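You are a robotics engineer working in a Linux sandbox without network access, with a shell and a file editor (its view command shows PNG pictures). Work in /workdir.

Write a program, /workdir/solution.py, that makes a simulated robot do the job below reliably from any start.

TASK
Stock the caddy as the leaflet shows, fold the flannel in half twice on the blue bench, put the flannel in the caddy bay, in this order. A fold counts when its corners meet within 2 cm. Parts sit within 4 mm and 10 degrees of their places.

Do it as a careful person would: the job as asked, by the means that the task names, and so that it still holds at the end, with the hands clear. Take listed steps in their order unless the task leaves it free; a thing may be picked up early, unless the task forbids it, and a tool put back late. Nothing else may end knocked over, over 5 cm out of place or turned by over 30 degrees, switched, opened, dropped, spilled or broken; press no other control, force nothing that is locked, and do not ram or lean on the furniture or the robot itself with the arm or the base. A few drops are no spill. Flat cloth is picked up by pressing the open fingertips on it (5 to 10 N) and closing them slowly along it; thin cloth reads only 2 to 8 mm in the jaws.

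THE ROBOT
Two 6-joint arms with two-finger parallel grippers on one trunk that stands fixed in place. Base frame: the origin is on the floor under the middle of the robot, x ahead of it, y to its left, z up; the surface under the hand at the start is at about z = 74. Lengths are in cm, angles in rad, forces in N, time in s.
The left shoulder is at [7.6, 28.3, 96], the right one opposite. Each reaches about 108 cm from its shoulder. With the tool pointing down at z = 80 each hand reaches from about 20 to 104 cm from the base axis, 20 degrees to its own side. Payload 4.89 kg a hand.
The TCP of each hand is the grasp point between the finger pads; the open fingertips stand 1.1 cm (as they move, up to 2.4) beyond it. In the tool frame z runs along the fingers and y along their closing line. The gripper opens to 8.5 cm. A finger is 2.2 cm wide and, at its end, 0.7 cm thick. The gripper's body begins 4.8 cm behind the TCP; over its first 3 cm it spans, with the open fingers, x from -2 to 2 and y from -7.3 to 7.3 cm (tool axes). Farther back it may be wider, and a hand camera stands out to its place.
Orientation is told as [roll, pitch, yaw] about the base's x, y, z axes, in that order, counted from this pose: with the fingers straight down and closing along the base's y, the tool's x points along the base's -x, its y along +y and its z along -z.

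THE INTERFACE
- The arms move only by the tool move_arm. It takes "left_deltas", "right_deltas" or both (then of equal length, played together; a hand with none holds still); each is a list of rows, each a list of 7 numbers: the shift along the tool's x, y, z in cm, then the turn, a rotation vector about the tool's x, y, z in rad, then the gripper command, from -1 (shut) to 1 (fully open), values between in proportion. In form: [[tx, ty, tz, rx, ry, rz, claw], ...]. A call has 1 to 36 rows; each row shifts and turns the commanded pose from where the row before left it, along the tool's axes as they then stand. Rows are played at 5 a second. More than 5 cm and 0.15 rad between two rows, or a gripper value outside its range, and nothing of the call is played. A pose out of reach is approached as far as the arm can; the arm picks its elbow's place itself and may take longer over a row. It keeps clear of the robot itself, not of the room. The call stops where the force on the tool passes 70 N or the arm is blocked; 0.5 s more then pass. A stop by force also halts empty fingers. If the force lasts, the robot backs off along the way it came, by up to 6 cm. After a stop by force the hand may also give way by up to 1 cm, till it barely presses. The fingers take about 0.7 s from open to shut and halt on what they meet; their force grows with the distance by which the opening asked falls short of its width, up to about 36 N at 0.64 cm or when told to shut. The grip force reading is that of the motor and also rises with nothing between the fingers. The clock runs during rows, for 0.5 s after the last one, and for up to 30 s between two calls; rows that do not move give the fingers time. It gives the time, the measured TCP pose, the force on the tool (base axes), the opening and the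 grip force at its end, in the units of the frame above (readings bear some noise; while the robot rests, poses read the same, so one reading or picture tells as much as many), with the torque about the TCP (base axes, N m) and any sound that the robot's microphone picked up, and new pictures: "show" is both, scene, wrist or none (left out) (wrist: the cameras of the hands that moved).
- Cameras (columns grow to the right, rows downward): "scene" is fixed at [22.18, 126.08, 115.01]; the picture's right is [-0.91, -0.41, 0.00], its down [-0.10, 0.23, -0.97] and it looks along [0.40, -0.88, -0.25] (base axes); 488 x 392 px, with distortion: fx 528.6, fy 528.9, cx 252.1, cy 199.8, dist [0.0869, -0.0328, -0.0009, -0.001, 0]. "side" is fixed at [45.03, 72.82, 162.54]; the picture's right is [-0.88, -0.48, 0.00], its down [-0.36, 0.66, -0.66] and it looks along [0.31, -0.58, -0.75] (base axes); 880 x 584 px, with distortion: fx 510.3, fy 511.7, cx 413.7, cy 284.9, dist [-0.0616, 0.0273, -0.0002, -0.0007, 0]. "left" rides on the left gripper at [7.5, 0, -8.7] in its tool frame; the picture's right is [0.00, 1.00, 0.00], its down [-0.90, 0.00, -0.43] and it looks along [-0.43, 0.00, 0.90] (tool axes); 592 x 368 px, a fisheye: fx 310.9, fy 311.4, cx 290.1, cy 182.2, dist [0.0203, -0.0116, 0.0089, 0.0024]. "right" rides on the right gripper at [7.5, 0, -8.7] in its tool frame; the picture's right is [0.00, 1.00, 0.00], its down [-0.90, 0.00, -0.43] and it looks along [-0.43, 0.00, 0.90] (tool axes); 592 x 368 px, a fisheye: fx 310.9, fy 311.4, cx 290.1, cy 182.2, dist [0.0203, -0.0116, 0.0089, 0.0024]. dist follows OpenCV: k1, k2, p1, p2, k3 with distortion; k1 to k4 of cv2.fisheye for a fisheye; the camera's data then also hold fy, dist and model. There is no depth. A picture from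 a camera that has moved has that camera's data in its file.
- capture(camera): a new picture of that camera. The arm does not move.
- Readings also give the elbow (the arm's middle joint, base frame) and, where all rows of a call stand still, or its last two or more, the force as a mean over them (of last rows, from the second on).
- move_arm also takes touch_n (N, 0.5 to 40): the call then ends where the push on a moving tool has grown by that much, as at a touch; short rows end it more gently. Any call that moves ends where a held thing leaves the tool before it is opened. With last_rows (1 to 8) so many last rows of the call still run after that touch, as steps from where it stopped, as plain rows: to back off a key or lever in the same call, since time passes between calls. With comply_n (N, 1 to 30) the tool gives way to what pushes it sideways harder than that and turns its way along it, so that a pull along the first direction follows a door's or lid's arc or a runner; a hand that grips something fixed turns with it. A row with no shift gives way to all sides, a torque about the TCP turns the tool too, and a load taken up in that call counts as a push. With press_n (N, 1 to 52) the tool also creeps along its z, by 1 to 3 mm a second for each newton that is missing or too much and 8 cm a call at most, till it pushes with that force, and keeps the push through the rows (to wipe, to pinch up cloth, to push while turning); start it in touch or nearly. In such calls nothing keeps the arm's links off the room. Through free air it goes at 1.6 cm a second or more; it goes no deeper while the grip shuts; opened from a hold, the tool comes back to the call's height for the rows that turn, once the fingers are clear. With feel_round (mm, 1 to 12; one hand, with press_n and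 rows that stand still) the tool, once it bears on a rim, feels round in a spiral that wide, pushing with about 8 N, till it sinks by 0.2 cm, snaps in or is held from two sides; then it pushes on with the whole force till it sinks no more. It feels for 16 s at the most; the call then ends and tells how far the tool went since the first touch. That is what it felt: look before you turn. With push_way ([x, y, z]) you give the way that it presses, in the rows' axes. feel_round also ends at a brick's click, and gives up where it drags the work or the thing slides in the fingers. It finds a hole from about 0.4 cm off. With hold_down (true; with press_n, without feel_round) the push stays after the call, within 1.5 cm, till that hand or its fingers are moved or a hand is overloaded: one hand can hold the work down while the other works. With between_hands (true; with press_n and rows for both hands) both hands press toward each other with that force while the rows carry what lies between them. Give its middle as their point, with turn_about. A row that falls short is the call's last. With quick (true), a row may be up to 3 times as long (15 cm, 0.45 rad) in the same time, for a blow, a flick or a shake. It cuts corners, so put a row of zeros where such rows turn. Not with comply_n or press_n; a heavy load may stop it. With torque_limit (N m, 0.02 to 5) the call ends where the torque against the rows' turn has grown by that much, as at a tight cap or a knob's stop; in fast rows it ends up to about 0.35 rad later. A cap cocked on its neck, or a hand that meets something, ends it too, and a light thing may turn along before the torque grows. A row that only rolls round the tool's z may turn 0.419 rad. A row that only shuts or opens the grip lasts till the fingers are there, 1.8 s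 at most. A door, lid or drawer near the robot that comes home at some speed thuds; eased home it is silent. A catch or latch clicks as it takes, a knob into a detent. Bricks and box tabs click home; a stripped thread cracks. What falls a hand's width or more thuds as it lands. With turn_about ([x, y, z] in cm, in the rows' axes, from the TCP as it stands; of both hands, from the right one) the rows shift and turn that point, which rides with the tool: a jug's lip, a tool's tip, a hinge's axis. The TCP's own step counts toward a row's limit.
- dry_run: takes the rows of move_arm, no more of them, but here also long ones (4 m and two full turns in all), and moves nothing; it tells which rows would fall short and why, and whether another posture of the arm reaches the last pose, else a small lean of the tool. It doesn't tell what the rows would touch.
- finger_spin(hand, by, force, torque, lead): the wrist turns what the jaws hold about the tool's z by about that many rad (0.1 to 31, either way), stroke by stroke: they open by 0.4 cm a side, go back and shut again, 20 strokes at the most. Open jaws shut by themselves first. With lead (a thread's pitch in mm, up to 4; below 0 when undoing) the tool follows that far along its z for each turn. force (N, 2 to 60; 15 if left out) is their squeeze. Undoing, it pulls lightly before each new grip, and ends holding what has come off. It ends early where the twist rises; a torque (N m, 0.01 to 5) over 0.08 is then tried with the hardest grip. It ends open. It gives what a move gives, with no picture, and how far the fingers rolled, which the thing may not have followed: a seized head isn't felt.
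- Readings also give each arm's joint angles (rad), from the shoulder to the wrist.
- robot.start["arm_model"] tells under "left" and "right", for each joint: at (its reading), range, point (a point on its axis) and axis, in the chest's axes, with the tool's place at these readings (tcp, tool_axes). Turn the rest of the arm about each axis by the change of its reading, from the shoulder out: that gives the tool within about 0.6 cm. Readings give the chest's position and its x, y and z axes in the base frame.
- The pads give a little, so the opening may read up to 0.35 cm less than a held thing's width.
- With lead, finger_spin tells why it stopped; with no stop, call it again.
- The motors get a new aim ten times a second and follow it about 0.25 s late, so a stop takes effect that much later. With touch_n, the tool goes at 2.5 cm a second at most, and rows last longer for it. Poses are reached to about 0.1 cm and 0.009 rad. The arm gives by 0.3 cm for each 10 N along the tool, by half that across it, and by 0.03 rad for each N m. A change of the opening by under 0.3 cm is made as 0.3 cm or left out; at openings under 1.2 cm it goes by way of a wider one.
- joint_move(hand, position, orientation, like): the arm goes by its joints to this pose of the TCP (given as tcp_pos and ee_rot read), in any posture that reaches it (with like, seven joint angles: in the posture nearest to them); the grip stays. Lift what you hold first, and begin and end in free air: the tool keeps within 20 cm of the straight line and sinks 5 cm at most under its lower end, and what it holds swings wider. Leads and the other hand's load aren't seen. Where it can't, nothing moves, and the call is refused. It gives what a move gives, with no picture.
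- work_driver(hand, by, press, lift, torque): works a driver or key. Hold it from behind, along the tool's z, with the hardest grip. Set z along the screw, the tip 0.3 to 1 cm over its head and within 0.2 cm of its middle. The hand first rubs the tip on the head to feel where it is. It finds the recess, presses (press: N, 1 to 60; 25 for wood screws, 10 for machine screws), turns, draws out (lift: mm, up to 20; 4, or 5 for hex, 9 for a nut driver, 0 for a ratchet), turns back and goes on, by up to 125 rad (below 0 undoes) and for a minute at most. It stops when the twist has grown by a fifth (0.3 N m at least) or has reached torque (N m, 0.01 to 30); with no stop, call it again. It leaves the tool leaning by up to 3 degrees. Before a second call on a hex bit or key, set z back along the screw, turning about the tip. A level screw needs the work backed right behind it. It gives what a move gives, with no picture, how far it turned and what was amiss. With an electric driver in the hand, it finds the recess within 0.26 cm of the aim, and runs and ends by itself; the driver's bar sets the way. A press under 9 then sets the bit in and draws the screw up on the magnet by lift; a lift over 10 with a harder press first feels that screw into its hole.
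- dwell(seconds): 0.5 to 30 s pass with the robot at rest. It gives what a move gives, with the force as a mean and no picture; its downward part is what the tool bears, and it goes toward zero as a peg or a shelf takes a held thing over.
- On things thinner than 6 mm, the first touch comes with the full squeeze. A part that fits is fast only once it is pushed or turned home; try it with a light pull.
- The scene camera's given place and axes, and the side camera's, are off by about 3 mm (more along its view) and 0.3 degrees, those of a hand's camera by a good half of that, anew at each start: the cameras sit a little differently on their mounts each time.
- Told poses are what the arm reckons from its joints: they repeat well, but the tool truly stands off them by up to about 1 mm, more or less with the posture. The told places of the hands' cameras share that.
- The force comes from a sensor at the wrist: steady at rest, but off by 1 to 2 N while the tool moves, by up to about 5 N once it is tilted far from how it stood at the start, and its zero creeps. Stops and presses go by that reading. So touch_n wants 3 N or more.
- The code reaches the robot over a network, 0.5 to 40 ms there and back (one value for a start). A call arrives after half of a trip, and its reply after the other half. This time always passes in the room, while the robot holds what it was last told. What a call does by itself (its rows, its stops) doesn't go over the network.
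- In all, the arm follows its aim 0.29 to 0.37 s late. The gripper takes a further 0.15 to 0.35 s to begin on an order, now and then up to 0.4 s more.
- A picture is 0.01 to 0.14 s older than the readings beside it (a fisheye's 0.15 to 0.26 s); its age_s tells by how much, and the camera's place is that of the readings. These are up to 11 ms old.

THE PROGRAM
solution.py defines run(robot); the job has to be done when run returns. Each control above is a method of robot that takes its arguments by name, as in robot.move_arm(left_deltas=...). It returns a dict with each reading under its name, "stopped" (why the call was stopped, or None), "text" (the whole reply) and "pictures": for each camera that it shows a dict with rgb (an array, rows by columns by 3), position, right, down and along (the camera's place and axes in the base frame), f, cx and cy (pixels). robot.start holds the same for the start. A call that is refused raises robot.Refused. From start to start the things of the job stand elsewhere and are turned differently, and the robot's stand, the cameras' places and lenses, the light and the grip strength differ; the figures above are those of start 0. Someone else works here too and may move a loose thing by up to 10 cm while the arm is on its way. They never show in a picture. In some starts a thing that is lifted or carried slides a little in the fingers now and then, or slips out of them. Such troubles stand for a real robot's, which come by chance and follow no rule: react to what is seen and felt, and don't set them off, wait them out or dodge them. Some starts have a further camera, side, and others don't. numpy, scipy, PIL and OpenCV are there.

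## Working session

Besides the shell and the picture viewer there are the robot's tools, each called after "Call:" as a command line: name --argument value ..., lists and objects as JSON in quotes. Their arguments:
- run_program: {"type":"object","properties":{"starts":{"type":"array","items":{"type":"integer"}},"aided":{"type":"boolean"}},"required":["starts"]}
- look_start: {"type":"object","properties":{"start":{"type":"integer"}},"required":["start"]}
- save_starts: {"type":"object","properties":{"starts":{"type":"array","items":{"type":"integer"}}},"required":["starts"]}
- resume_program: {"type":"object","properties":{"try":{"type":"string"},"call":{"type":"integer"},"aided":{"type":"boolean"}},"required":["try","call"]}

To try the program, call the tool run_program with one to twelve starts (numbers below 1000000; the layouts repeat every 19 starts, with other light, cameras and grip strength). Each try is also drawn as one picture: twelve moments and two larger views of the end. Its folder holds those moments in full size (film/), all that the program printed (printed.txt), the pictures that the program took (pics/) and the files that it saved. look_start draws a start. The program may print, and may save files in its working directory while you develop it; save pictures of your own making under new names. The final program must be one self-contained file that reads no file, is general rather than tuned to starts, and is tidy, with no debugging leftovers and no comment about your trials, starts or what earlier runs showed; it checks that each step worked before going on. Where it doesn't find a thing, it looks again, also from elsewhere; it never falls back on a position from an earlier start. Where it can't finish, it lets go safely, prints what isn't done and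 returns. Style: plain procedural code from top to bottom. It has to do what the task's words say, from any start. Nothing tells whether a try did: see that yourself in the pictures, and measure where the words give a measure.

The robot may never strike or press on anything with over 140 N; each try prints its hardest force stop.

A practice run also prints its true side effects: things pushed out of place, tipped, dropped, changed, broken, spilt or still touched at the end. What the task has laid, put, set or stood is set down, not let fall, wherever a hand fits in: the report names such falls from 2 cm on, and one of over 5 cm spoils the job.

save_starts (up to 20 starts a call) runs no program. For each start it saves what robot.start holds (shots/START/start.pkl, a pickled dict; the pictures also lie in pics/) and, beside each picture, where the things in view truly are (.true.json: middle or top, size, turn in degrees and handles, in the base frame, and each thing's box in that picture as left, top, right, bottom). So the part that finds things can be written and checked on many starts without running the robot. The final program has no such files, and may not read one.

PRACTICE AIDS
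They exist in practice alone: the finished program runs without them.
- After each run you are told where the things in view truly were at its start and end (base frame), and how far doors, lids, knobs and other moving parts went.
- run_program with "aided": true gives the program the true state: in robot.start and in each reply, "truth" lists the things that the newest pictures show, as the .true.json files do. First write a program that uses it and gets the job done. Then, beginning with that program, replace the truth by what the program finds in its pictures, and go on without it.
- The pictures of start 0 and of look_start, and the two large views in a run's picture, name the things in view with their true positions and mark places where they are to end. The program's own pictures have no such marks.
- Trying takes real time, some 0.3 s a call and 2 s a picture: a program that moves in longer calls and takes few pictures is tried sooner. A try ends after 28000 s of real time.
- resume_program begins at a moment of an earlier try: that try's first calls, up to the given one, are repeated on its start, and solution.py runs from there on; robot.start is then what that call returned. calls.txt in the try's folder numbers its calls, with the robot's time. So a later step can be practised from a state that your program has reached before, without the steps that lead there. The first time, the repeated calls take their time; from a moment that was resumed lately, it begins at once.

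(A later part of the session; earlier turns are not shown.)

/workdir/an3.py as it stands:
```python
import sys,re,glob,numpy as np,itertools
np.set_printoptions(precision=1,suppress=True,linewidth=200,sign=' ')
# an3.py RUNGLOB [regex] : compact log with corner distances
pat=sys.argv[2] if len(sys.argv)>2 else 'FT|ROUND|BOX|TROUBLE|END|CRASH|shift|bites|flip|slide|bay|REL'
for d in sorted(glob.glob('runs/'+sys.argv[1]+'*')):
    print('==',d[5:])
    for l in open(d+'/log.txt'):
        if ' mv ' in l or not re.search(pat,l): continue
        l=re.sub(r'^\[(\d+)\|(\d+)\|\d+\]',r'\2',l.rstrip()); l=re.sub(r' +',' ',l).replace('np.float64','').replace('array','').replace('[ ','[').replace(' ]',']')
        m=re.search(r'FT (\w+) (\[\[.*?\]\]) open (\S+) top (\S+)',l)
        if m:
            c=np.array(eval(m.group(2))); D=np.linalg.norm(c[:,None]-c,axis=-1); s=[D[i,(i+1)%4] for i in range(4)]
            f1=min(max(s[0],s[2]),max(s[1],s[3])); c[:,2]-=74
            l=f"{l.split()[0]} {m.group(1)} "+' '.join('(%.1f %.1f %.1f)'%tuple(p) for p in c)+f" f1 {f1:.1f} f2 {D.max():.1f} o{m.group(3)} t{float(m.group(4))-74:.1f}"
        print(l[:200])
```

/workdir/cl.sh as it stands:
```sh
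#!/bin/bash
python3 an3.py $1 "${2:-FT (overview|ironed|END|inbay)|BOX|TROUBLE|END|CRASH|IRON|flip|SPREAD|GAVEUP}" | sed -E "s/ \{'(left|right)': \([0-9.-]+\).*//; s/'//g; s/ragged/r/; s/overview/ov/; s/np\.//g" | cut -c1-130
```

```bash
cd /workdir; cat src/h_fold.py
```

```text
# ---------------------------------------------------------------- the flannel as a rectangle

# A box is (x, y, angle, length along that angle, width). Its corners go by two signs: far or near, left or right.
CORNERS = np.array([[-1, 1], [-1, -1], [1, 1], [1, -1]])
# The corners of the four layers, from the bottom up, by their signs along the ways of the two folds.
LAYERS = np.array([[1, 1], [-1, 1], [-1, -1], [1, -1]])
ROUGH, TUCKED = 0.75, 1.0
OVERHANG = 2.8
CORNER_OVERHANG = 3.8
SIZES = ([(SHORT_SIDE, LONG_SIDE)], [(SHORT_SIDE / 2, LONG_SIDE), (LONG_SIDE / 2, SHORT_SIDE)], [(SHORT_SIDE / 2, LONG_SIDE / 2)])


def turned(box):
    """The same rectangle as seen from each of its sides, the one that faces the robot first."""
    boxes = [np.r_[box[:2], wrap(box[2] + quarter * math.pi / 2), np.roll(box[3:], quarter)] for quarter in range(4)]
    return sorted(boxes, key=lambda box: abs(box[2]))


def facing(box, way):
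    """The same rectangle with its length along this way."""
    return max(turned(box), key=lambda box: heading(box[2]) @ way)


def corner_of(box, signs):
    return box[:2] + (box[3:] / 2 * signs) @ frame(box[2])


def real_corner(points, box, signs):
    """Where this corner of the box is by the outline round it, and by how much the outline falls short of that place."""
    depths = box[3:] / 2 - (points - box[:2]) @ frame(box[2]).T * signs
    beside = (depths < 2.0) & (np.abs(depths[:, ::-1] - 5.5) < 2.5)
    apex = np.array([np.median(depth[near]) if near.any() else 0.0 for depth, near in zip(depths.T, beside.T)])
    short = (depths - apex).sum(1) / math.sqrt(2)
    if short.min() < 0.1:
        apex = depths[short < short.min() + 0.08].mean(0) - 0.1
    return corner_of(box, signs) - (apex * signs) @ frame(box[2]), short.min()


def neat_box(points, folds, slack):
    """The rectangle that the outline makes, if it is that of the sheet after so many neat folds; else None.

    A side that overhangs the bench droops, so it is reckoned from the far side and the length seen before.
    """
    middle, sizes, degrees = cv2.minAreaRect(points.astype(np.float32))
    fit = least_squares(lambda box: (np.abs((points - box[:2]) @ frame(box[2]).T) - box[3:] / 2).max(1),
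                        [*middle, math.radians(degrees), *sizes], loss="cauchy", f_scale=0.3)
    box = turned(fit.x)[0]
    droops = all(overhang(corner_of(box, signs)) > -0.5 for signs in CORNERS[:2])
    ragged = np.percentile(np.abs(fit.fun), 90)
    log("BOX", folds, box, "ragged %.2f" % ragged, np.array([real_corner(points, box, signs)[1] for signs in CORNERS]), droops)  #DEV
    for length, width in (size for pair in SIZES[folds] for size in (pair, pair[::-1])):
        excess = box[3:] - (length, width)
        if ragged < 1.5 and excess.max() < slack and excess[0] > -1.8 - 2.5 * droops and excess[1] > -1.8:
            if droops and length > 20.0:
                length = np.clip(state.get("length", length), length, length + 0.8 * folds)
                return np.r_[box[:2] + (box[3] - length) / 2 * heading(box[2]), box[2], length, box[4]]
            return box
    return None


def corner_toward(points, box, way):
    """The corner of the box that lies this way from its middle, as (place, way inward, how blunt)."""
    signs = np.sign(frame(box[2]) @ way)
    xy, blunt = real_corner(points, box, signs)
    return xy, -unit(signs) @ frame(box[2]), blunt


def plan_folds(points, box):
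    """The ways of the two folds, and how blunt the corners of the four layers are, from the bottom up.

    A corner that is tucked under comes to light only when a fold turns it over, and it lies flat best between other layers.
    Corners that curl up do best in the outer layers, where they come to curl toward the others.
    """
    options = []
    for side in turned(box):
        for ways in (frame(side[2]), frame(side[2]) * [[1], [-1]]):
            places, _, blunts = map(np.array, zip(*(corner_toward(points, box, signs @ ways) for signs in LAYERS)))
            creased = np.linalg.norm(places[:, None] - state.get("creases", [(0.0, 0.0)]), axis=-1).min(1) < 10.0
            blunts -= 0.6 * creased * state.get("creases_up", False)
            cost = np.maximum(blunts - 0.35, 0.0) ** 2 @ (5.0, 1.0, 1.3, 3.0) + 5.0 * (blunts[0] > TUCKED) + 0.15 * abs(side[2])
            cost += creased @ ((0.0, 0.5, 0.5, 0.0) if state.get("creases_up") else (0.3, 0.1, 0.3, 1.2))
            options.append((cost, ways, blunts))
    log("PLAN", *min(options, key=lambda option: option[0])[::2], min(options, key=lambda option: option[0])[1].ravel())  #DEV
    return min(options, key=lambda option: option[0])[1:]


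def outline_shift(points, views, part):
    """How far the outline has moved by these pictures, as told by a part of its points."""
    seen, real = flannel_outline(views)
    normals, shift = inward_ways(points)[part], np.zeros(2)
    facing = normals @ inward_ways(seen)[real].T > 0.9
    for slack in (3.0, 1.5, 0.8):
        gaps = np.linalg.norm(points[part, None] + shift - seen[real], axis=-1) + 99 * ~facing
        found = gaps.min(1, initial=99) < slack
        if found.mean() < 0.25:
            raise Trouble("the flannel is not where it was")
        moves = (seen[real][gaps.argmin(1)] - points[part])[found]
        shift = least_squares(lambda shift: np.r_[((moves - shift) * normals[found]).sum(1), shift], shift, loss="soft_l1", f_scale=0.15).x
    log("shift", shift, found.mean().round(2))  #DEV
    return shift


# ---------------------------------------------------------------- smoothing the flannel's corners

def sweep_corner(xy, inward, blunt):
    """Sweeps the shut fingertips just over the cloth and out over this corner, so that a tip which is turned up lies out again."""
    hand = "left" if xy[1] > 0 else "right"
    run = (2.0 * blunt + 3.0) * inward
    start = xy + run - 0.8 * inward
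    farther = max(start, start - run, key=lambda place: np.linalg.norm(place - shoulder(hand)[:2]))
    position, axes = tip_poses({hand: (farther, 0.0, wrap(bearing(inward) + math.pi / 2, math.pi), 0.0)}, slack=0)[hand]
    position = position + at_height(start - farther, 0.0)
    park(OTHER[hand])
    come_over({hand: (position, axes)}, 0.0, 3.0)
    move(hand, position - 0.6 * UP, axes, step=0.4, touch_n=3.0)
    log("IRON", hand, xy, round(blunt, 1), round(place_of(hand)[2] - position[2], 2))  #DEV
    position[2] = place_of(hand)[2] + 0.3
    travel({hand: [(position, axes), (position - at_height(run, 0.0),)]}, step=0.6)
    ft("ironing", True)  #DEV
    withdraw(hand)
    ft("ironed", True)  #DEV


# ---------------------------------------------------------------- sliding the flannel to the bench's edge

def room_of(box, places):
    """How clear of things this rectangle is at each (x, y, angle), and how far inside the bench's edges."""
    shape = strip(AHEAD, (-box[3] / 2, box[3] / 2), (box[4] / 2,) * 2) @ [1, 1j]
    points = (places[..., :2] @ [1, 1j])[..., None] + np.exp(1j * places[..., 2:]) * shape
    points = np.stack([points.real, points.imag], -1)
    return map_value(state["room"], points, 9.0).min(-1), map_value(state["inside"], points, -9.0).min(-1)


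def berth(box, slant, beyond):
    """The (x, y, angle), clear of things, at which the rectangle stands at a slant to the bench's near edge and so far beyond it."""
    point, angle = state["front"]
    depth = box[3:] / 2 @ np.abs(heading(slant)) - beyond
    places = np.array([[*point + np.array([depth, aside]) @ frame(angle), angle + slant] for aside in np.arange(-20.0, 20.0, 0.5)])
    return places[np.argmax(np.minimum(room_of(box, places)[0], 5.0) - 0.05 * np.abs(places[:, 1]))]


def plan_slide(box, goal, presses, yaw):
    """The cheapest way to slide the rectangle, turn it and slide it on to its goal, with the hands at these places of it.

    The hands end at this yaw. Gives the cost and the hands' poses on the way; None for these if it would run into something.
    """
    turn = np.array([0.0, 0.0, wrap(goal[2] - box[2])])
    vias = [box[:2], *goal[:2] + box_points(np.arange(0.0, 25.0, 2.0), np.arange(-10.0, 15.0, 2.0), (0,))[:, :2]]
    routes = np.array([[box[:3], [*via, box[2]], [*via, box[2]] + turn, [*goal[:2], box[2]] + turn] for via in vias])
    room, inside = room_of(box, np.linspace(routes[:, :-1], routes[:, 1:], 7, axis=2).reshape(len(vias), -1, 3))
    costs = (0.06 * np.linalg.norm(np.diff(routes[..., :2], axis=1), axis=2).sum(1) - np.minimum(room, 2.0).mean(1)
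             - np.minimum(room.min(1), 2.0) - np.minimum(inside.min(1) + CORNER_OVERHANG, 0.0))
    clear = room.min(1) > np.minimum(room[:, 0], 0.7) - 0.5
    options = [(math.inf, None)]
    for index in np.argsort(costs + 99 * ~clear)[:min(12, clear.sum())]:
        legs = [np.linspace(start, end, 1 + math.ceil(np.linalg.norm((end - start) * [1, 1, 20]) / 4))[1:]
                for start, end in zip(routes[index], routes[index][1:])]
        try:
            stages = [tip_poses({hand: (place[:2] + offset @ frame(place[2]), 0.0, place[2] - box[2] - turn[2] + yaw, 0.0)
                                 for hand, offset in presses.items()}, slack=0) for place in np.vstack([box[:3], *legs])]
        except Trouble:
            continue
        lean = max(np.linalg.norm(yaw_and_lean(pose[1])[1]) for stage in stages for pose in stage.values())
        options.append((costs[index] + 3.0 * lean + 0.3 * abs(yaw - turn[2]), stages))
    return min(options, key=lambda option: option[0])


def slide(options, width):
    """Presses the fingertips on the flannel and slides it by the best of these (box, goal, presses, yaw). Gives its turn, or None."""
    (cost, stages), box, goal = min(((plan_slide(*option), *option[:2]) for option in options), key=lambda plan: plan[0][0])
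    log("slide", round(cost, 2), box, goal)  #DEV
    if stages is None:
        return None
    hands = list(stages[0])
    if len(hands) == 1:
        park(OTHER[hands[0]])
    come_over(stages[0], width, 3.0)
    for hand, (position, axes) in stages[0].items():
        move(hand, position - (0.5 + TIP - tip_length(width)) * UP, axes, step=0.4, touch_n=3.0)
    ft("pressed", True)  #DEV
    sunk = {hand: (place_of(hand) - stages[0][hand][0])[2] * UP for hand in hands}
    travel({hand: [(None,)] + [(stage[hand][0] + sunk[hand], stage[hand][1]) for stage in stages[1:]] for hand in hands}, step=1.5, press_n=5.0)
    ft("slid", True)  #DEV
    withdraw(*hands)
    state["flannel"] = goal[:2]
    return wrap(goal[2] - box[2])


def berth_side(box, folds):
    """Turns the sheet or the halved sheet square to the bench's near edge; once it is so, slides it until its near side overhangs."""
    turn = wrap(state["front"][1] - box[2])
    step = turn if abs(turn) < 1.9 else turn / 2
    goal = berth(box, step - turn, OVERHANG if abs(turn) < 0.35 else -5.0)
    if overhang(box[:2]) < -box[3] / 2:
        state["length"] = box[3]
    if folds == 1:
        return slide([(box, goal, {hand: sign * SIDE[hand] * (box[3] / 2 - 6.5) * AHEAD for hand in HANDS}, yaw)
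                      for sign in (1, -1) for yaw in (math.pi / 4, -math.pi / 4)], 0.0)
    if abs(turn) < 0.35:
        lead = np.sign((goal - box[:3])[:2] @ heading(box[2])) * (box[3] / 2 - 7.0)
        return slide([(box, goal, {hand: np.array([lead, SIDE[hand] * (box[4] / 2 - 6.5)]) for hand in HANDS}, 0.0)], 0.0)
    return slide([(box, goal, {hand: 10.5 * SIDE[hand] * across(heading(-box[2] - step / 2)) for hand in HANDS}, step / 2)], 0.0)


def berth_corner(box):
    """Turns the folded flannel's near left corner to the bench's near edge; once it is so, slides it until that corner overhangs."""
    turn = wrap(state["front"][1] + math.pi / 4 - box[2])
    goal = berth(box, math.pi / 4, CORNER_OVERHANG if abs(turn) < 0.5 else -3.0)
    return slide([(box, goal, {"right": (box[3:] / 2 - 7.0) * [-1, 1]}, yaw) for yaw in (math.pi / 2, -math.pi / 2)], OPEN)


# ---------------------------------------------------------------- folding the flannel

PITCH = 0.75


def slanted(hand, xy, height, angle, pitch, splay):
    """The pose whose fingertips are there and close in the upright plane along `angle`: pitched that way, and swung inward by `splay`."""
    way = heading(angle)
    axes = tool_axes(0.0, pitch * way) @ DOWN @ tool_axes(angle - SIDE[hand] * math.pi / 2, -SIDE[hand] * splay * across(way))
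    return at_height(xy, BENCH_Z + height) - TIP * axes[:, 2], axes


def steer(stages, angle, splay, **options):
    """Takes the fingertips through stages of ({hand: xy}, height, pitch, opening). Tells whether nothing stopped them."""
    return travel({hand: [(*slanted(hand, spots[hand], height, angle, pitch, splay), width) for spots, height, pitch, width in stages]
                   for hand in stages[0][0]}, **options)


def moved(spots, shift):
    return {hand: xy + shift for hand, xy in spots.items()}


def edge_spot(xy, angle):
    """Where the line from xy along this angle is just short of the bench's near edge."""
    return xy + (overhang(xy) - 0.3) / math.cos(angle - state["front"][1]) * heading(angle)


def scooping(spots, angle, back, height, width):
    """The stage that has the lower fingertips so far back from these spots and so high."""
    shift = width / 2 * heading(PITCH) + (TIP - tip_length(width)) * heading(PITCH - math.pi / 2)
    return moved(spots, (shift[0] - back) * heading(angle)), height + shift[1], PITCH, width


def take_by_faces(spots, angle, splay):
    """Brings one finger of each hand up under the overhanging flannel and shuts the other on it from above."""
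    first, *rest = scooping(spots, angle, 5.0, 10.0, OPEN)
    aside = 6.0 * (len(spots) - 1) * LEFT
    if not (steer([({hand: xy + SIDE[hand] * aside for hand, xy in first.items()}, *rest)], angle, splay, step=4.5)
            and steer([scooping(spots, angle, 4.5, -3.8, OPEN)], angle, splay, step=3.0, rest=1)):
        raise Trouble("an arm was stopped on its way to the flannel")
    steps = [(0.0, -3.8, OPEN)] * 2 + [(0.1, -2.4, OPEN), (0.4, -0.8, OPEN)] + [(0.4, -0.6, width) for width in np.arange(7.8, 2.5, -0.5)]
    steps += [(0.3, -0.2, 2.2), (0.2, 0.1, 1.6), (0.1, 0.4, 1.2), (0.0, 0.7, 0.0)]
    steer([scooping(spots, angle, *step) for step in steps], angle, splay, step=1.2, rest=5)
    [look(h) for h in spots]; rel("gripped", spots)  #DEV
    if not all(holds(hand) for hand in spots):
        back_off(spots, angle, splay)
        raise Trouble("the fingers did not catch the flannel")


def back_off(spots, angle, splay):
    """Lets go of the flannel where it was taken by its faces."""
    steer([(spots, 0.9, PITCH, None)], angle, splay, step=1.5)
    steer([scooping(spots, angle, 0.7, -1.0, 3.5)] * 4 + [scooping(spots, angle, 6.0, -1.0, 3.5), scooping(spots, angle, 6.0, 10.0, 3.5)],
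          angle, splay, step=1.5)


def smooth_down(spots, height, angle, pitch, splay, stroke, width):
    """Opens the fingers to this width, and with one of them strokes the end that they held over, in an arc that ends at this shift."""
    way, level = unit(stroke), math.copysign(0.12, stroke @ heading(angle))
    level = max(pitch, level, key=lambda pitch: pitch / level)
    steer([(spots, height, pitch, 1.2)] * 3 + [(moved(spots, (width / 2 - 0.6) * way), height + 0.9, pitch, width)] * 3, angle, splay, step=1.0)
    rel("opened", spots)  #DEV
    steer([(moved(spots, width / 2 * way + share * stroke), height + rise, level, None) for share, rise in ((0.35, 0.9), (0.7, 0.4), (1.0, -0.2))],
          angle, splay, step=0.6)
    rel("stroked", spots)  #DEV
    withdraw(*spots)


def flip_stages(starts, ends, pitch, *sweeps):
    """Stages on the arc from the starts over to the ends, by the angle swept."""
    radius = max(np.linalg.norm(ends[hand] - starts[hand]) for hand in HANDS) / 2
    return [({hand: ends[hand] + (1 + math.cos(sweep)) / 2 * (starts[hand] - ends[hand]) for hand in HANDS},
             np.interp(sweep, (0, 2), (0.9, 1.5)) + 0.6 * radius * math.sin(sweep), np.interp(sweep, (0.3, 2.8), (PITCH, pitch)), None)
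            for sweep in sweeps]


def plan_flip(points, box, free):
    """Where the fingertips take the box's near side, where they lay it so that its corners meet the far ones, and how deep they bite.

    The hands in `free` are on sides that end in the sheet's own corners; they keep off these, and the fold goes by them.
    """
    axes = frame(box[2])
    corners = {(end, hand): axes @ (real_corner(points, box, np.array([end, SIDE[hand]]))[0] - box[:2]) for end in (-1, 1) for hand in HANDS}
    aside = np.mean([corners[1, hand][1] - corners[-1, hand][1] for hand in free])
    loop = 1.2 if len(free) == 2 else 1.4
    spots, ends, bites = {}, {}, []
    for hand in HANDS:
        near = np.array([-box[3] / 2, corners[-1, hand][1] - SIDE[hand] * (3.6 if hand in free else 2.2)])
        spots[hand] = edge_spot(box[:2] + near @ axes, box[2])
        bites.append((spots[hand] - box[:2]) @ axes[0] - near[0])
        far = corners[1, hand if hand in free else free[0]][0]
        ends[hand] = box[:2] + np.array([far - bites[-1] - loop, near[1] + aside]) @ axes
    log("bites", np.array(bites), "spots", *spots.values(), "ends", *ends.values(), "aside %.2f" % aside)  #DEV
    return spots, ends, max(bites)


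def flip(points, box, free):
    """Takes the overhanging side by its faces and lays it over onto the far side.

    Where the far side is hard to reach, the hands first draw the flannel nearer.
    """
    spots, ends, bite = plan_flip(points, box, free)
    angle, inward = box[2], heading(box[2])
    splay = 0.25 if box[4] < 20.0 else 0.05
    options = [(pitch + 2.0 * max(pitch - 0.1, 0.0) + 0.07 * draw, draw, pitch)
               for draw in range(0, int(box[3] / 2 - 5)) for pitch in np.arange(-0.3, 0.6, 0.1)
               if min(spare_reach(hand, *slanted(hand, ends[hand] + (bite + 1.0 - draw) * inward, 1.5, angle, pitch, splay)) for hand in HANDS) > 1.0]
    if not options:
        raise Trouble("the flannel's far side is out of reach")
    _, draw, pitch = min(options)
    log("flip draw", draw, "pitch", round(pitch, 2))  #DEV
    take_by_faces(spots, angle, splay)
    starts, ends, points = moved(spots, -draw * inward), moved(ends, -draw * inward), points - draw * inward
    state["flannel"] = box[:2] + (box[3] / 4 - draw) * inward
    try:
        if not steer(flip_stages(starts, ends, pitch, 0.0, 0.4, 0.8, 1.2, 1.6, 1.9), angle, splay, step=1.5, rest=2) or not all(map(holds, HANDS)):
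            raise Trouble("the flannel slipped out of the fingers")
        rel("top", HANDS)  #DEV
        depth = points @ inward
        shift = outline_shift(points, [look(hand) for hand in HANDS], depth > depth.max() - 5.0)
        if np.linalg.norm(shift) > 3.5:
            raise Trouble("the flannel is not where it was")
        ends = moved(ends, shift - np.clip(shift, -0.3, 0.3))
        if not steer(flip_stages(starts, ends, pitch, 2.2, 2.5, 2.8, math.pi), angle, splay, step=1.2, rest=2) or not all(map(holds, HANDS)):
            raise Trouble("the flannel slipped out of the fingers")
    except Trouble:
        swept = math.acos(np.clip(1 - 2 * (tip_of("left")[:2] - starts["left"]) @ inward / ((ends["left"] - starts["left"]) @ inward), -1, 1))
        steer(flip_stages(starts, ends, pitch, *np.linspace(swept, 0.0, 6)), angle, splay, step=1.5)
        back_off(starts, angle, splay)
        raise
    [look(h) for h in HANDS]; rel("down", HANDS)  #DEV
    smooth_down(ends, 1.5, angle, pitch, splay, (bite + 0.2) * inward, 3.4)


# ---------------------------------------------------------------- putting the flannel away

BAY_SIZE = np.array([21.0, 21.4])
BAY_FLOOR = 0.5


def check_caddy():
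    """Looks whether the caddy still stands where it did, and follows it if not."""
    caddy = spot_caddy([view_from_above("right", state["caddy"][:2] + 10.0 * AHEAD, 26.0, 0.0)])
    log("CADDY", caddy, state["caddy"])  #DEV
    if caddy is not None and 2.0 < np.linalg.norm((caddy - state["caddy"])[:2]) < 12.0 and abs(wrap(caddy[2] - state["caddy"][2])) < 0.5:
        state["caddy"] = caddy


def put_in_bay(points, box):
    """Takes all layers by their overhanging open corner, hangs the folded flannel and lays it square in the middle of the bay."""
    park("left")
    check_caddy()
    angle = box[2] - math.pi / 4
    tip = points[points @ heading(angle) < (points @ heading(angle)).min() + 0.3].mean(0)
    spots = {"right": edge_spot(tip, angle)}
    bite, reach = np.linalg.norm(spots["right"] - tip), np.linalg.norm(spots["right"] - box[:2])
    free = reach + np.linalg.norm(box[3:]) / 2
    take_by_faces(spots, angle, 0.0)
    new_angle = state["caddy"][2] + wrap(-state["caddy"][2], math.pi / 2) - math.pi / 4
    way, hold = heading(new_angle), {"right": (0.0, math.pi / 2)}
    end = from_caddy(state["caddy"], BAY_MIDDLE)[:2] - (reach - 0.9) * way
    log("bay", end, "bite %.1f free %.1f" % (bite, free))  #DEV
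    swing(hold, [(spots["right"] + run * free * heading(angle), height * free, angle, tilt)
                 for run, height, tilt in ((0.1, 0.3, PITCH), (0.4, 0.8, 0.5), (0.7, 1.3, 0.3))], step=1.8)
    rel("raised", spots)  #DEV
    swing(hold, [(end + free * way, free + 6.0, new_angle, 0.3)], rest=4)
    rel("hung", spots)  #DEV
    swing(hold, [(end + run * free * way, BAY_FLOOR + 1.5 + height * free, new_angle, tilt)
                 for run, height, tilt in ((1.0, 0.92, 0.3), (0.55, 0.6, 0.4), (0.2, 0.25, 0.45), (0.0, 0.0, 0.45))], step=1.2)
    look("right"); rel("laid", spots)  #DEV
    smooth_down({"right": end}, BAY_FLOOR + 1.5, new_angle, 0.45, 0.0, -(bite - 0.5) * way, 2.0)


def flannel_on_caddy():
    """Looks down into the caddy. Gives the flannel's points in and over it, from the bay's middle and in the caddy's axes."""
    middle = from_caddy(state["caddy"], BAY_MIDDLE)[:2]
    view = view_from_above("right", middle + 3.0 * AHEAD, 22.0, 0.0)
    orange = to_map(view, coloured(view, "flannel") & (view["red"] > 0.63) & (view["blue"] < -0.8), BENCH_Z + 1.2) > 0.5
    cloth = largest(cv2.morphologyEx(orange.astype(np.uint8), cv2.MORPH_OPEN, disc(6)) > 0)
    return (MAP_XY[cloth & caddy_map(2.0)] - middle) @ frame(state["caddy"][2]).T


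def press_in_bay(spot, width):
    """The pose that has the right hand's fingertips on the bay's floor at this place; the hand comes to 4 cm above it."""
    poses = tip_poses({"right": (from_caddy(state["caddy"], BAY_MIDDLE + spot)[:2], BAY_FLOOR, 0.0, 0.0)}, slack=0)
    come_over(poses, width, 4.0)
    return poses


def centre_in_bay():
    """Checks that the folded flannel lies in the bay, and slides it to the middle where it is near a wall."""
    for _ in range(4):
        cloth = flannel_on_caddy()
        log("INBAY", len(cloth) * CELL ** 2, cloth.min(0, initial=99), cloth.max(0, initial=-99)); ft("inbay")  #DEV
        if not 0.75 < len(cloth) * CELL ** 2 / (SHORT_SIDE * LONG_SIDE / 4) < 1.3:
            break
        offset = (cloth.min(0) + cloth.max(0)) / 2
        if (np.abs(cloth) < BAY_SIZE / 2).all() and np.linalg.norm(offset) < 2.0:
            return
        (position, axes), = press_in_bay(offset, 6.0).values()
        move("right", position - UP, axes, step=0.4, touch_n=3.0)
        travel({"right": [(None,), (place_of("right") - at_height(offset @ frame(state["caddy"][2]), 0.0),)]}, step=0.6, press_n=5.0)
        withdraw("right")
    raise Trouble("the flannel does not lie folded in the bay")


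def fetch_back():
    """If the flannel has come down in the bay, pinches it up and lays it on the bench again."""
    cloth = flannel_on_caddy()
    within = cloth[(np.abs(cloth) < BAY_SIZE / 2 - [3.0, 5.5]).all(1)]
    log("FETCH", len(cloth), len(within))  #DEV
    if len(within) * CELL ** 2 > 10.0:
        if pinch(press_in_bay(within[np.linalg.norm(within - cloth.mean(0), axis=1).argmin()], 5.0), 5.0, 7.0):
            raise Trouble("the fingers did not catch the flannel")
        carry({"right": [(tip_of("right")[:2], 28.0, 0.0, 0.0)]})
        state["inward", "right"] = math.pi / 2
        draw_out("right")
        release("right")
```

Call:
run_program --starts '[61,63]' --aided true

```text
start 61: the program ran to its end; ended at 1225 s after 663 calls; force stops 0; side effects: none; picture: runs/043_start61/film.png
truly, at the start (base frame, cm): cream jar middle [60.6, 37.2, 76.3], turned -109.0 degrees; welt brush middle [63.4, 51.7, 75.9], turned 100.0 degrees; suede eraser middle [59.9, 30.1, 75.7], turned -11.0 degrees; white dauber middle [54.0, 32.8, 76.9], turned 168.0 degrees; red dauber middle [69.7, 10.2, 76.9], turned -156.0 degrees; flannel middle [80.0, 24.9, 75.9], its own corners [[85.8, 33.2, 74.2], [84.4, 22.4, 74.1], [79.9, 13.1, 77.9], [73.2, 30.7, 74.1]], 31% lying open; blue bench top [84.7, 0.3, 74.0], turned -90.0 degrees; caddy bay top [76.2, -33.2, 74.5], turned -90.0 degrees; dauber block middle [57.2, 17.3, 75.0], turned -90.0 degrees; shine caddy middle [72.4, -33.2, 75.5], turned -90.0 degrees; laces middle [62.2, 76.5, 74.9], turned -85.0 degrees; nail tin middle [72.2, 76.5, 74.8], turned -90.0 degrees
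truly, at the end (base frame, cm): cream jar middle [61.0, -25.5, 76.8], turned -48.0 degrees; welt brush middle [62.8, -34.5, 76.4], turned 90.0 degrees; suede eraser middle [59.0, -34.3, 76.2], turned -90.0 degrees; white dauber middle [59.0, -41.8, 77.3], turned 138.0 degrees; red dauber middle [62.8, -41.8, 77.3], turned -171.0 degrees; flannel middle [76.1, -33.1, 75.4], its own corners [[67.7, -26.1, 75.4], [70.3, -28.0, 75.7], [69.0, -27.5, 74.6], [67.7, -26.9, 75.7]], 24% lying open; blue bench top [84.7, 0.3, 74.0], turned -90.0 degrees; caddy bay top [76.2, -33.2, 74.5], turned -90.0 degrees; dauber block middle [57.4, 17.5, 75.0], turned -90.0 degrees; shine caddy middle [72.4, -33.2, 75.5], turned -90.0 degrees

start 63: the program ran to its end; ended at 849 s after 486 calls; force stops 0; side effects: none; picture: runs/043_start63/film.png
truly, at the start (base frame, cm): cream jar middle [61.9, 23.5, 76.3], turned 81.0 degrees; welt brush middle [71.7, 7.5, 75.9], turned -86.0 degrees; suede eraser middle [69.4, 33.1, 75.7], turned -92.0 degrees; white dauber middle [57.4, 17.6, 76.9], turned -110.0 degrees; red dauber middle [72.5, 24.5, 76.9], turned 42.0 degrees; flannel middle [87.5, 13.2, 76.1], its own corners [[98.3, 15.6, 75.4], [91.2, 10.2, 74.1], [84.6, 0.2, 74.1], [81.8, 19.6, 74.1]], 26% lying open; blue bench top [89.7, -9.7, 74.0], turned -90.0 degrees; caddy bay top [81.2, -43.2, 74.5], turned -90.0 degrees; dauber block middle [62.2, 7.3, 75.0], turned -90.0 degrees; laces middle [67.2, 66.5, 74.9], turned -85.0 degrees
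truly, at the end (base frame, cm): cream jar middle [66.0, -35.5, 76.8], turned 156.0 degrees; welt brush middle [67.8, -44.3, 76.4], turned -90.0 degrees; suede eraser middle [63.9, -44.2, 76.2], turned -90.0 degrees; white dauber middle [64.0, -51.7, 77.3], turned -125.0 degrees; red dauber middle [67.8, -51.8, 77.3], turned 25.0 degrees; flannel middle [81.3, -41.8, 75.0], its own corners [[73.3, -34.6, 74.9], [74.0, -35.1, 76.6], [73.7, -34.4, 74.6], [73.8, -35.3, 74.8]], 26% lying open; blue bench top [89.7, -9.7, 74.0], turned -90.0 degrees; caddy bay top [81.2, -43.2, 74.5], turned -90.0 degrees; laces middle [67.2, 66.5, 74.9], turned -85.0 degrees; shine caddy middle [77.4, -43.2, 75.5], turned -90.0 degrees; glue middle [67.2, 76.0, 74.9], turned -85.0 degrees
```

```bash
cd /workdir; ./cl.sh '043_start*' "FT (overview|ironed|END|loosed|swept|laid|inbay)|BOX|TROUBLE|CRASH|IRON|flip|SPREAD|GAVEUP|PLAN|TURNED"
```

```text
== 043_start61
250 ov (85.8 33.2 0.2) (84.4 22.4 0.1) (79.9 13.1 3.9) (73.2 30.7 0.1) f1 12.8 f2 21.3 o0.31 t5.8
250 BOX 0 [79.31 26.42 0.53 19.44 17.61] r 3.62 [1.53 1.55 4.66 2.29] False
250 SPREAD None
285 laid (48.7 -3.8 1.3) (58.9 2.4 3.0) (56.2 23.1 0.2) (71.1 12.1 0.1) f1 18.5 f2 27.9 o0.43 t3.7
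291 ov (48.8 -3.6 1.4) (58.9 2.4 2.8) (56.1 23.2 0.1) (71.1 12.1 0.1) f1 18.7 f2 27.8 o0.44 t2.9
291 BOX 0 [56.17 5.04 -0.56 21.21 29.81] r 7.53 [-0.59 8.31 1.37 1.18] False
291 SPREAD ((22.5), True_, ([4., 4.]))
302 laid (67.6 -14.4 0.1) (63.8 -9.6 0.1) (82.1 7.3 0.1) (55.3 13.4 2.8) f1 27.6 f2 30.5 o0.49 t3.6
302 TURNED True
306 loosed (67.8 -14.3 0.1) (63.8 -9.6 0.1) (82.1 7.3 0.1) (55.4 13.9 2.1) f1 27.6 f2 30.9 o0.49 t3.7
310 swept (61.8 -15.1 0.1) (60.1 -10.2 0.1) (79.2 5.4 0.3) (51.9 13.9 1.0) f1 28.6 f2 30.7 o0.5 t3.3
315 ov (61.8 -15.1 0.1) (60.1 -10.2 0.1) (79.2 5.4 0.2) (52.1 14.1 1.3) f1 28.5 f2 30.8 o0.5 t3.4
315 BOX 0 [62.69 -1.98 -0.15 20.94 29.45] r 5.81 [-0.94 -0.24 1.12 7.96] False
315 SPREAD ((10.5), False, ([4.]))
326 laid (85.6 19.3 0.1) (81.4 -6.1 1.1) (61.8 3.7 0.1) (57.1 13.2 1.8) f1 25.8 f2 31.0 o0.72 t2.7
326 TURNED True
330 loosed (85.6 19.3 0.1) (81.4 -6.1 1.1) (61.8 3.7 0.1) (53.1 14.2 1.6) f1 25.8 f2 34.8 o0.74 t2.7
334 swept (83.7 18.4 0.1) (78.0 -7.3 1.1) (58.8 3.6 0.1) (50.3 15.4 0.1) f1 26.3 f2 35.8 o0.78 t2.6
339 ov (83.7 18.4 0.1) (78.0 -7.3 1.1) (58.8 3.6 0.1) (50.4 15.3 0.2) f1 26.3 f2 35.7 o0.78 t2.7
339 BOX 0 [68.3 5.29 0.05 32.32 24.48] r 1.32 [0.12 2.09 0.16 1.89] False
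339 SPREAD ((17.6), False, ([4.]))
350 laid (59.1 13.6 1.1) (55.9 -11.1 1.6) (86.5 -9.8 0.1) (85.8 13.2 0.8) f1 24.9 f2 38.5 o0.77 t3.0
350 TURNED True
354 loosed (59.4 13.7 0.7) (53.9 -11.6 0.1) (86.5 -9.8 0.1) (85.8 13.2 0.9) f1 25.9 f2 40.4 o0.8 t2.9
358 swept (58.7 13.8 0.6) (54.0 -12.6 0.1) (86.5 -9.8 0.1) (85.5 13.5 0.8) f1 26.8 f2 40.9 o0.82 t2.8
363 ov (58.7 13.8 0.6) (54.0 -12.6 0.1) (86.5 -9.8 0.1) (85.5 13.5 0.8) f1 26.8 f2 40.9 o0.82 t2.8
363 BOX 0 [69.72 1.08 0.03 32.46 26.26] r 1.29 [0.56 0.58 0.51 0.37] False
363 SPREAD ((21.8), True_, ([4., 4.]))
374 laid (55.2 -11.0 2.8) (79.8 -3.5 1.2) (84.3 14.0 0.1) (56.3 14.1 2.4) f1 25.1 f2 38.5 o0.78 t3.1
374 TURNED False
380 ov (54.3 -11.2 2.0) (79.8 -3.6 1.2) (84.3 14.0 0.1) (55.5 14.4 1.2) f1 25.6 f2 39.2 o0.8 t2.5
380 BOX 0 [69.52 0.4 -0.01 29.22 27.85] r 1.13 [0.4 -0.12 0.23 1.14] False
380 SPREAD ((21.5), True_, ([3.9, 4.]))
391 laid (86.2 15.3 0.5) (84.8 -12.8 1.5) (55.9 -13.2 1.7) (57.3 12.9 2.6) f1 28.2 f2 41.6 o0.9 t2.6
391 TURNED True
395 loosed (86.1 15.3 0.5) (84.8 -12.7 1.5) (57.9 -12.7 2.5) (53.5 14.1 1.0) f1 28.0 f2 41.2 o0.93 t2.5
399 swept (84.6 14.6 0.5) (82.0 -13.7 1.5) (53.2 -12.2 2.3) (51.3 14.8 0.1) f1 28.4 f2 41.9 o0.93 t2.3
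404 ov (84.3 14.7 0.5) (82.0 -13.6 1.5) (50.6 -12.3 0.9) (51.5 15.0 0.1) f1 28.4 f2 43.2 o0.96 t1.5
404 BOX 0 [67.94 0.76 -0.04 32.59 28.73] r 0.56 [0.69 -0.42 0.25 0.84] False
407 IRON right [83.38 -14.35] 0.8 0.13
412 ironed (84.3 14.7 0.5) (82.7 -14.1 1.5) (50.6 -12.3 0.9) (51.5 15.0 0.1) f1 28.9 f2 43.2 o0.96 t1.5
415 ov (84.3 14.7 0.5) (82.7 -14.1 1.5) (50.6 -12.3 0.9) (51.5 15.0 0.1) f1 28.9 f2 43.2 o0.96 t1.5
415 BOX 0 [67.74 0.68 -0.03 33.15 28.86] r 0.46 [0.68 -0.05 0.26 0.22] False
415 PLAN 0.46612876257499286 [-0.65 0.22 0.26 0.08] [-1. 0.03 -0.03 -1.]
426 ov (84.6 -14.6 0.6) (55.8 -14.8 1.4) (55.0 17.2 0.6) (83.1 16.9 0.1) f1 28.8 f2 43.4 o0.95 t1.4
426 BOX 0 [69.77 0.73 0.02 29.11 32.39] r 0.45 [0.07 0.67 0.58 0.51] False
437 ov (56.4 -15.4 0.1) (54.6 11.0 1.4) (84.5 16.6 2.2) (88.5 -7.9 0.1) f1 26.5 f2 42.6 o0.82 t3.8
437 BOX 0 [71.15 0.76 0.16 30.58 26.66] r 1.08 [0.54 -0.93 -1.68 1.07] False
437 SPREAD None
457 laid (68.1 -0.9 0.1) (53.1 21.2 0.1) (74.0 6.1 0.7) (58.3 -17.8 0.1) f1 25.8 f2 39.3 o0.55 t2.9
463 ov (68.1 -0.9 0.1) (52.8 20.6 0.1) (73.9 6.1 0.7) (58.9 -18.0 0.1) f1 25.6 f2 39.1 o0.56 t2.5
463 BOX 0 [56.38 0.83 -0.56 25.34 28.] r 6.06 [-1.52 10.27 0.26 0.37] False
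463 SPREAD ((20.6), True_, ([4., 4.]))
474 laid (88.2 -14.2 0.1) (88.0 14.7 0.1) (55.6 13.9 2.3) (56.4 -13.5 2.8) f1 28.9 f2 43.1 o0.96 t2.8
474 TURNED True
478 loosed (88.2 -14.2 0.1) (88.0 14.7 0.1) (54.9 14.1 1.0) (55.2 -13.4 2.0) f1 28.9 f2 43.7 o0.98 t2.0
482 swept (88.2 -14.1 0.1) (87.9 14.7 0.1) (54.8 14.2 0.9) (55.0 -13.6 1.3) f1 28.8 f2 43.8 o0.98 t1.3
487 ov (88.2 -14.1 0.1) (87.9 14.7 0.1) (54.8 14.2 0.9) (55.0 -13.6 1.3) f1 28.8 f2 43.8 o0.98 t1.3
487 BOX 0 [71.62 0.16 0.02 33.64 29.04] r 0.23 [0.14 0.69 0.53 0.37] False
487 PLAN 0.5009518064469685 [-0.46 0.53 0.37 0.09] [-1. -0.02 -0.02 1.]
498 ov (84.6 16.2 0.1) (56.4 16.9 0.1) (54.9 -15.7 0.8) (83.1 -16.6 1.3) f1 28.2 f2 43.6 o0.97 t1.3
498 BOX 0 [69.93 -0.01 -0.01 29.22 33.23] r 0.28 [0.46 0.36 0.39 0.62] False
509 ov (55.6 14.6 0.1) (53.9 -8.9 0.1) (86.2 -16.0 0.7) (88.5 12.2 1.3) f1 28.3 f2 43.3 o0.89 t2.1
509 BOX 0 [71.91 0.28 -0.08 32.01 28.02] r 1.08 [-1.09 0.97 0.35 -0.14] False
520 ov (46.1 12.8 -0.4) (48.0 -11.2 -3.0) (79.0 -15.2 0.8) (78.9 13.3 1.3) f1 28.5 f2 43.2 o0.89 t2.1
520 BOX 0 [63.67 -0.16 0.01 31.81 28.09] r 1.03 [-0.91 1.11 0.35 0.06] True
520 flip draw 0 pitch -0.3
543 ov (80.1 12.4 0.5) (78.7 -11.7 1.6) (78.5 -15.3 0.7) (78.4 13.4 1.3) f1 3.7 f2 28.7 o0.47 t2.1
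543 BOX 1 [71.19 -0.39 -0. 15.89 28.96] r 0.76 [0.38 0.65 0.15 0.98] False
554 ov (57.1 9.1 0.6) (81.0 7.4 1.4) (84.7 6.9 0.6) (55.9 7.6 1.1) f1 3.8 f2 28.8 o0.49 t2.0
554 BOX 1 [69.68 -0.28 -0.02 29.19 15.99] r 0.71 [0.31 0.58 0.67 0.8] False
565 ov (49.3 9.3 0.5) (73.3 7.7 1.4) (77.1 7.4 0.7) (48.1 7.7 1.1) f1 3.9 f2 29.0 o0.49 t1.9
565 BOX 1 [62.09 -0.1 -0.01 29.74 16.03] r 0.61 [0.43 -0.05 0.67 0.59] True
565 flip draw 0 pitch -0.3
588 ov (74.4 9.4 0.5) (73.1 6.8 0.6) (76.6 6.5 0.7) (75.0 8.1 0.3) f1 2.9 f2 3.6 o0.25 t3.4
588 BOX 2 [69.44 -0.22 0.07 14.46 16.42] r 0.62 [0.58 -0.01 0.31 0.79] False
599 ov (53.5 -2.2 0.5) (56.4 -1.6 0.5) (54.5 1.2 0.6) (54.1 -1.4 0.6) f1 3.0 f2 3.5 o0.26 t3.6
599 BOX 2 [64.67 -0.27 0.72 16.7 14.73] r 0.56 [0.36 0.86 0.98 0.04] False
610 ov (46.5 -2.5 0.3) (49.4 -1.7 0.5) (47.3 1.0 0.4) (47.1 -1.7 0.5) f1 3.0 f2 3.6 o0.26 t3.5
610 BOX 2 [57.46 -0.01 0.75 16.59 14.77] r 0.84 [0.22 0.75 1.06 -0.02] False
625 laid (70.3 -26.6 5.4) (71.8 -27.1 2.6) (69.8 -26.2 1.6) (70.9 -26.0 5.6) f1 2.4 f2 4.2 o0.22 t5.6
633 inbay (68.4 -24.4 1.6) (71.0 -26.3 1.7) (69.8 -25.7 0.6) (68.7 -24.2 1.7) f1 1.7 f2 3.2 o0.23 t3.8
640 inbay (67.7 -26.1 1.4) (70.3 -28.0 1.7) (69.0 -27.5 0.6) (67.7 -26.9 1.7) f1 1.8 f2 3.2 o0.24 t3.4
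663 END (67.7 -26.1 1.4) (70.3 -28.0 1.7) (69.0 -27.5 0.6) (67.7 -26.9 1.7) f1 1.8 f2 3.2 o0.24 t3.4
== 043_start63
222 ov (98.3 15.6 1.4) (91.2 10.2 0.1) (84.6 0.2 0.1) (81.8 19.6 0.1) f1 17.0 f2 20.7 o0.26 t6.3
222 BOX 0 [86.74 12.83 0.6 20.04 14.93] r 3.14 [2.68 -0.75 4.19 1.79] False
222 SPREAD None
243 laid (56.8 -17.5 0.1) (82.7 -6.5 0.1) (64.0 21.4 1.7) (71.9 4.4 0.2) f1 28.1 f2 39.6 o0.62 t3.7
249 ov (57.0 -19.6 0.1) (82.6 -6.5 0.1) (64.0 21.7 0.1) (71.8 4.5 0.2) f1 28.8 f2 41.9 o0.66 t3.8
249 BOX 0 [64.11 1.45 0.58 23.16 33.35] r 5.68 [9.45 0.41 0.28 0.47] False
249 SPREAD ((25.6), True_, ([4., 4.]))
260 laid (87.9 -16.7 0.7) (61.5 -16.6 1.2) (61.6 16.3 1.9) (87.4 16.4 0.1) f1 26.4 f2 42.2 o0.93 t2.7
260 TURNED True
264 loosed (87.9 -16.7 0.7) (62.1 -16.3 1.7) (60.5 16.4 2.5) (87.4 16.4 0.1) f1 27.0 f2 43.0 o0.97 t2.5
268 swept (87.9 -16.7 0.7) (59.3 -16.7 1.7) (58.1 16.6 1.0) (87.4 16.4 0.1) f1 29.3 f2 44.7 o0.99 t1.7
273 ov (87.9 -16.7 0.7) (59.3 -16.7 1.7) (58.1 16.6 1.0) (87.4 16.4 0.1) f1 29.3 f2 44.7 o0.99 t1.7
273 BOX 0 [73.02 -0.11 0.01 29.47 33.27] r 0.22 [-0.24 0.46 0.39 0.11] False
273 PLAN 0.47129354199084134 [-0.84 0.39 0.11 -0.14] [-1. -0.01 -0.01 1.]
284 ov (93.7 14.1 0.6) (92.7 -14.4 1.7) (59.5 -14.2 1.0) (60.6 14.8 0.1) f1 29.0 f2 44.4 o0.99 t1.7
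284 BOX 0 [76.73 -0.14 -0.03 33.54 29.] r 0.20 [0.3 0.05 0.24 0.04] False
295 ov (60.0 16.8 0.6) (88.4 16.0 1.7) (88.6 -17.2 1.0) (60.4 -11.6 0.1) f1 28.8 f2 44.4 o0.88 t2.8
295 BOX 0 [75.59 -0.15 -0.02 27.67 33.15] r 2.10 [0.16 3.17 0.32 0.24] False
295 SPREAD ((25.3), True_, ([4., 4.]))
306 laid (89.1 17.0 0.1) (59.4 15.9 1.7) (60.0 -16.5 2.7) (88.9 -16.3 0.8) f1 29.8 f2 44.5 o0.99 t2.7
306 TURNED True
310 loosed (89.1 17.0 0.1) (59.5 16.4 0.1) (59.4 -16.7 0.1) (88.9 -16.3 0.8) f1 29.6 f2 44.9 o1.0 t1.1
314 swept (89.1 17.0 0.1) (59.5 16.6 0.1) (59.5 -16.8 0.1) (88.9 -16.3 0.8) f1 29.6 f2 44.9 o1.0 t0.8
319 ov (89.1 17.0 0.1) (59.5 16.6 0.1) (59.5 -16.8 0.1) (88.9 -16.3 0.8) f1 29.6 f2 44.9 o1.0 t0.8
319 BOX 0 [74.4 0.12 0.01 29.64 33.29] r 0.18 [0.21 0.16 0.21 0.2] False
319 PLAN 0.46987866193766137 [-0.44 0.2 0.21 -0.39] [-1. -0.01 0.01 -1.]
330 ov (59.6 14.8 0.1) (59.5 -14.6 0.1) (93.2 -15.2 0.1) (92.0 12.6 0.8) f1 29.4 f2 45.0 o0.96 t2.0
330 BOX 0 [76.25 -0.49 -0.01 33.27 28.67] r 0.79 [0.18 0.19 0.26 0.3] False
341 ov (60.0 -17.0 0.1) (88.7 -17.0 0.1) (89.8 16.2 0.1) (60.9 15.8 0.8) f1 28.9 f2 44.6 o0.96 t1.2
341 BOX 0 [74.83 -0.57 -0.01 29.19 32.72] r 0.37 [0.52 0.23 0.22 0.28] False
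352 ov (52.9 -16.7 -1.9) (81.5 -16.7 0.1) (81.7 16.9 0.1) (52.6 16.1 -0.5) f1 29.1 f2 44.3 o0.98 t0.9
352 BOX 0 [67.36 -0.13 0. 28.73 32.89] r 0.30 [0.21 0.48 0.34 0.21] True
352 flip draw 0 pitch -0.3
375 ov (81.5 -16.7 0.7) (81.3 -16.8 0.1) (81.7 16.9 0.1) (81.0 16.6 0.3) f1 0.8 f2 33.7 o0.52 t2.6
375 BOX 1 [74.3 -0.02 -0.01 14.76 33.54] r 0.36 [1.17 0.19 0.24 0.08] False
386 ov (59.8 -7.4 0.7) (59.7 -7.2 0.1) (93.3 -7.5 0.1) (93.1 -6.7 0.3) f1 0.8 f2 33.6 o0.5 t2.6
386 BOX 1 [76.49 -0.03 -0.01 33.68 14.5] r 0.23 [0.23 0.17 0.4 0.25] False
397 ov (52.3 -7.3 0.7) (53.5 -7.1 -1.5) (86.0 -7.3 0.1) (85.8 -6.5 0.3) f1 2.5 f2 33.7 o0.5 t2.6
397 BOX 1 [69.17 0.02 -0.01 33.64 14.54] r 0.31 [0.28 -0.18 0.55 0.33] True
397 flip draw 0 pitch -0.2
420 ov (86.1 -7.3 0.3) (85.4 -6.8 2.0) (85.5 -7.4 0.1) (85.4 -6.7 0.3) f1 1.9 f2 2.0 o0.26 t2.0
420 BOX 2 [77.98 0.13 -0.02 17.06 14.6] r 0.10 [0.28 0.31 0.06 0.47] False
431 ov (58.3 -1.0 0.3) (59.1 -0.8 2.0) (58.7 -0.5 0.1) (59.3 -0.9 0.3) f1 1.9 f2 2.0 o0.27 t2.0
431 BOX 2 [69.75 0.21 -0.77 14.85 17.01] r 0.18 [0.42 0.23 0.05 0.5] False
442 ov (51.3 -1.1 0.0) (52.0 -0.9 2.0) (51.8 -0.6 -0.7) (52.4 -1.0 -0.2) f1 2.1 f2 2.7 o0.27 t2.0
442 BOX 2 [62.63 -0.07 0.78 17.06 14.79] r 0.26 [0.17 0.39 0.38 0.12] False
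457 laid (75.2 -36.6 5.6) (75.5 -36.5 5.5) (75.7 -36.3 4.8) (75.6 -36.8 4.5) f1 0.6 f2 1.2 o0.24 t5.6
465 inbay (73.3 -34.6 0.9) (74.0 -35.1 2.6) (73.7 -34.4 0.6) (73.8 -35.3 0.8) f1 1.9 f2 2.1 o0.26 t2.7
486 END (73.3 -34.6 0.9) (74.0 -35.1 2.6) (73.7 -34.4 0.6) (73.8 -35.3 0.8) f1 1.9 f2 2.1 o0.26 t2.7
```

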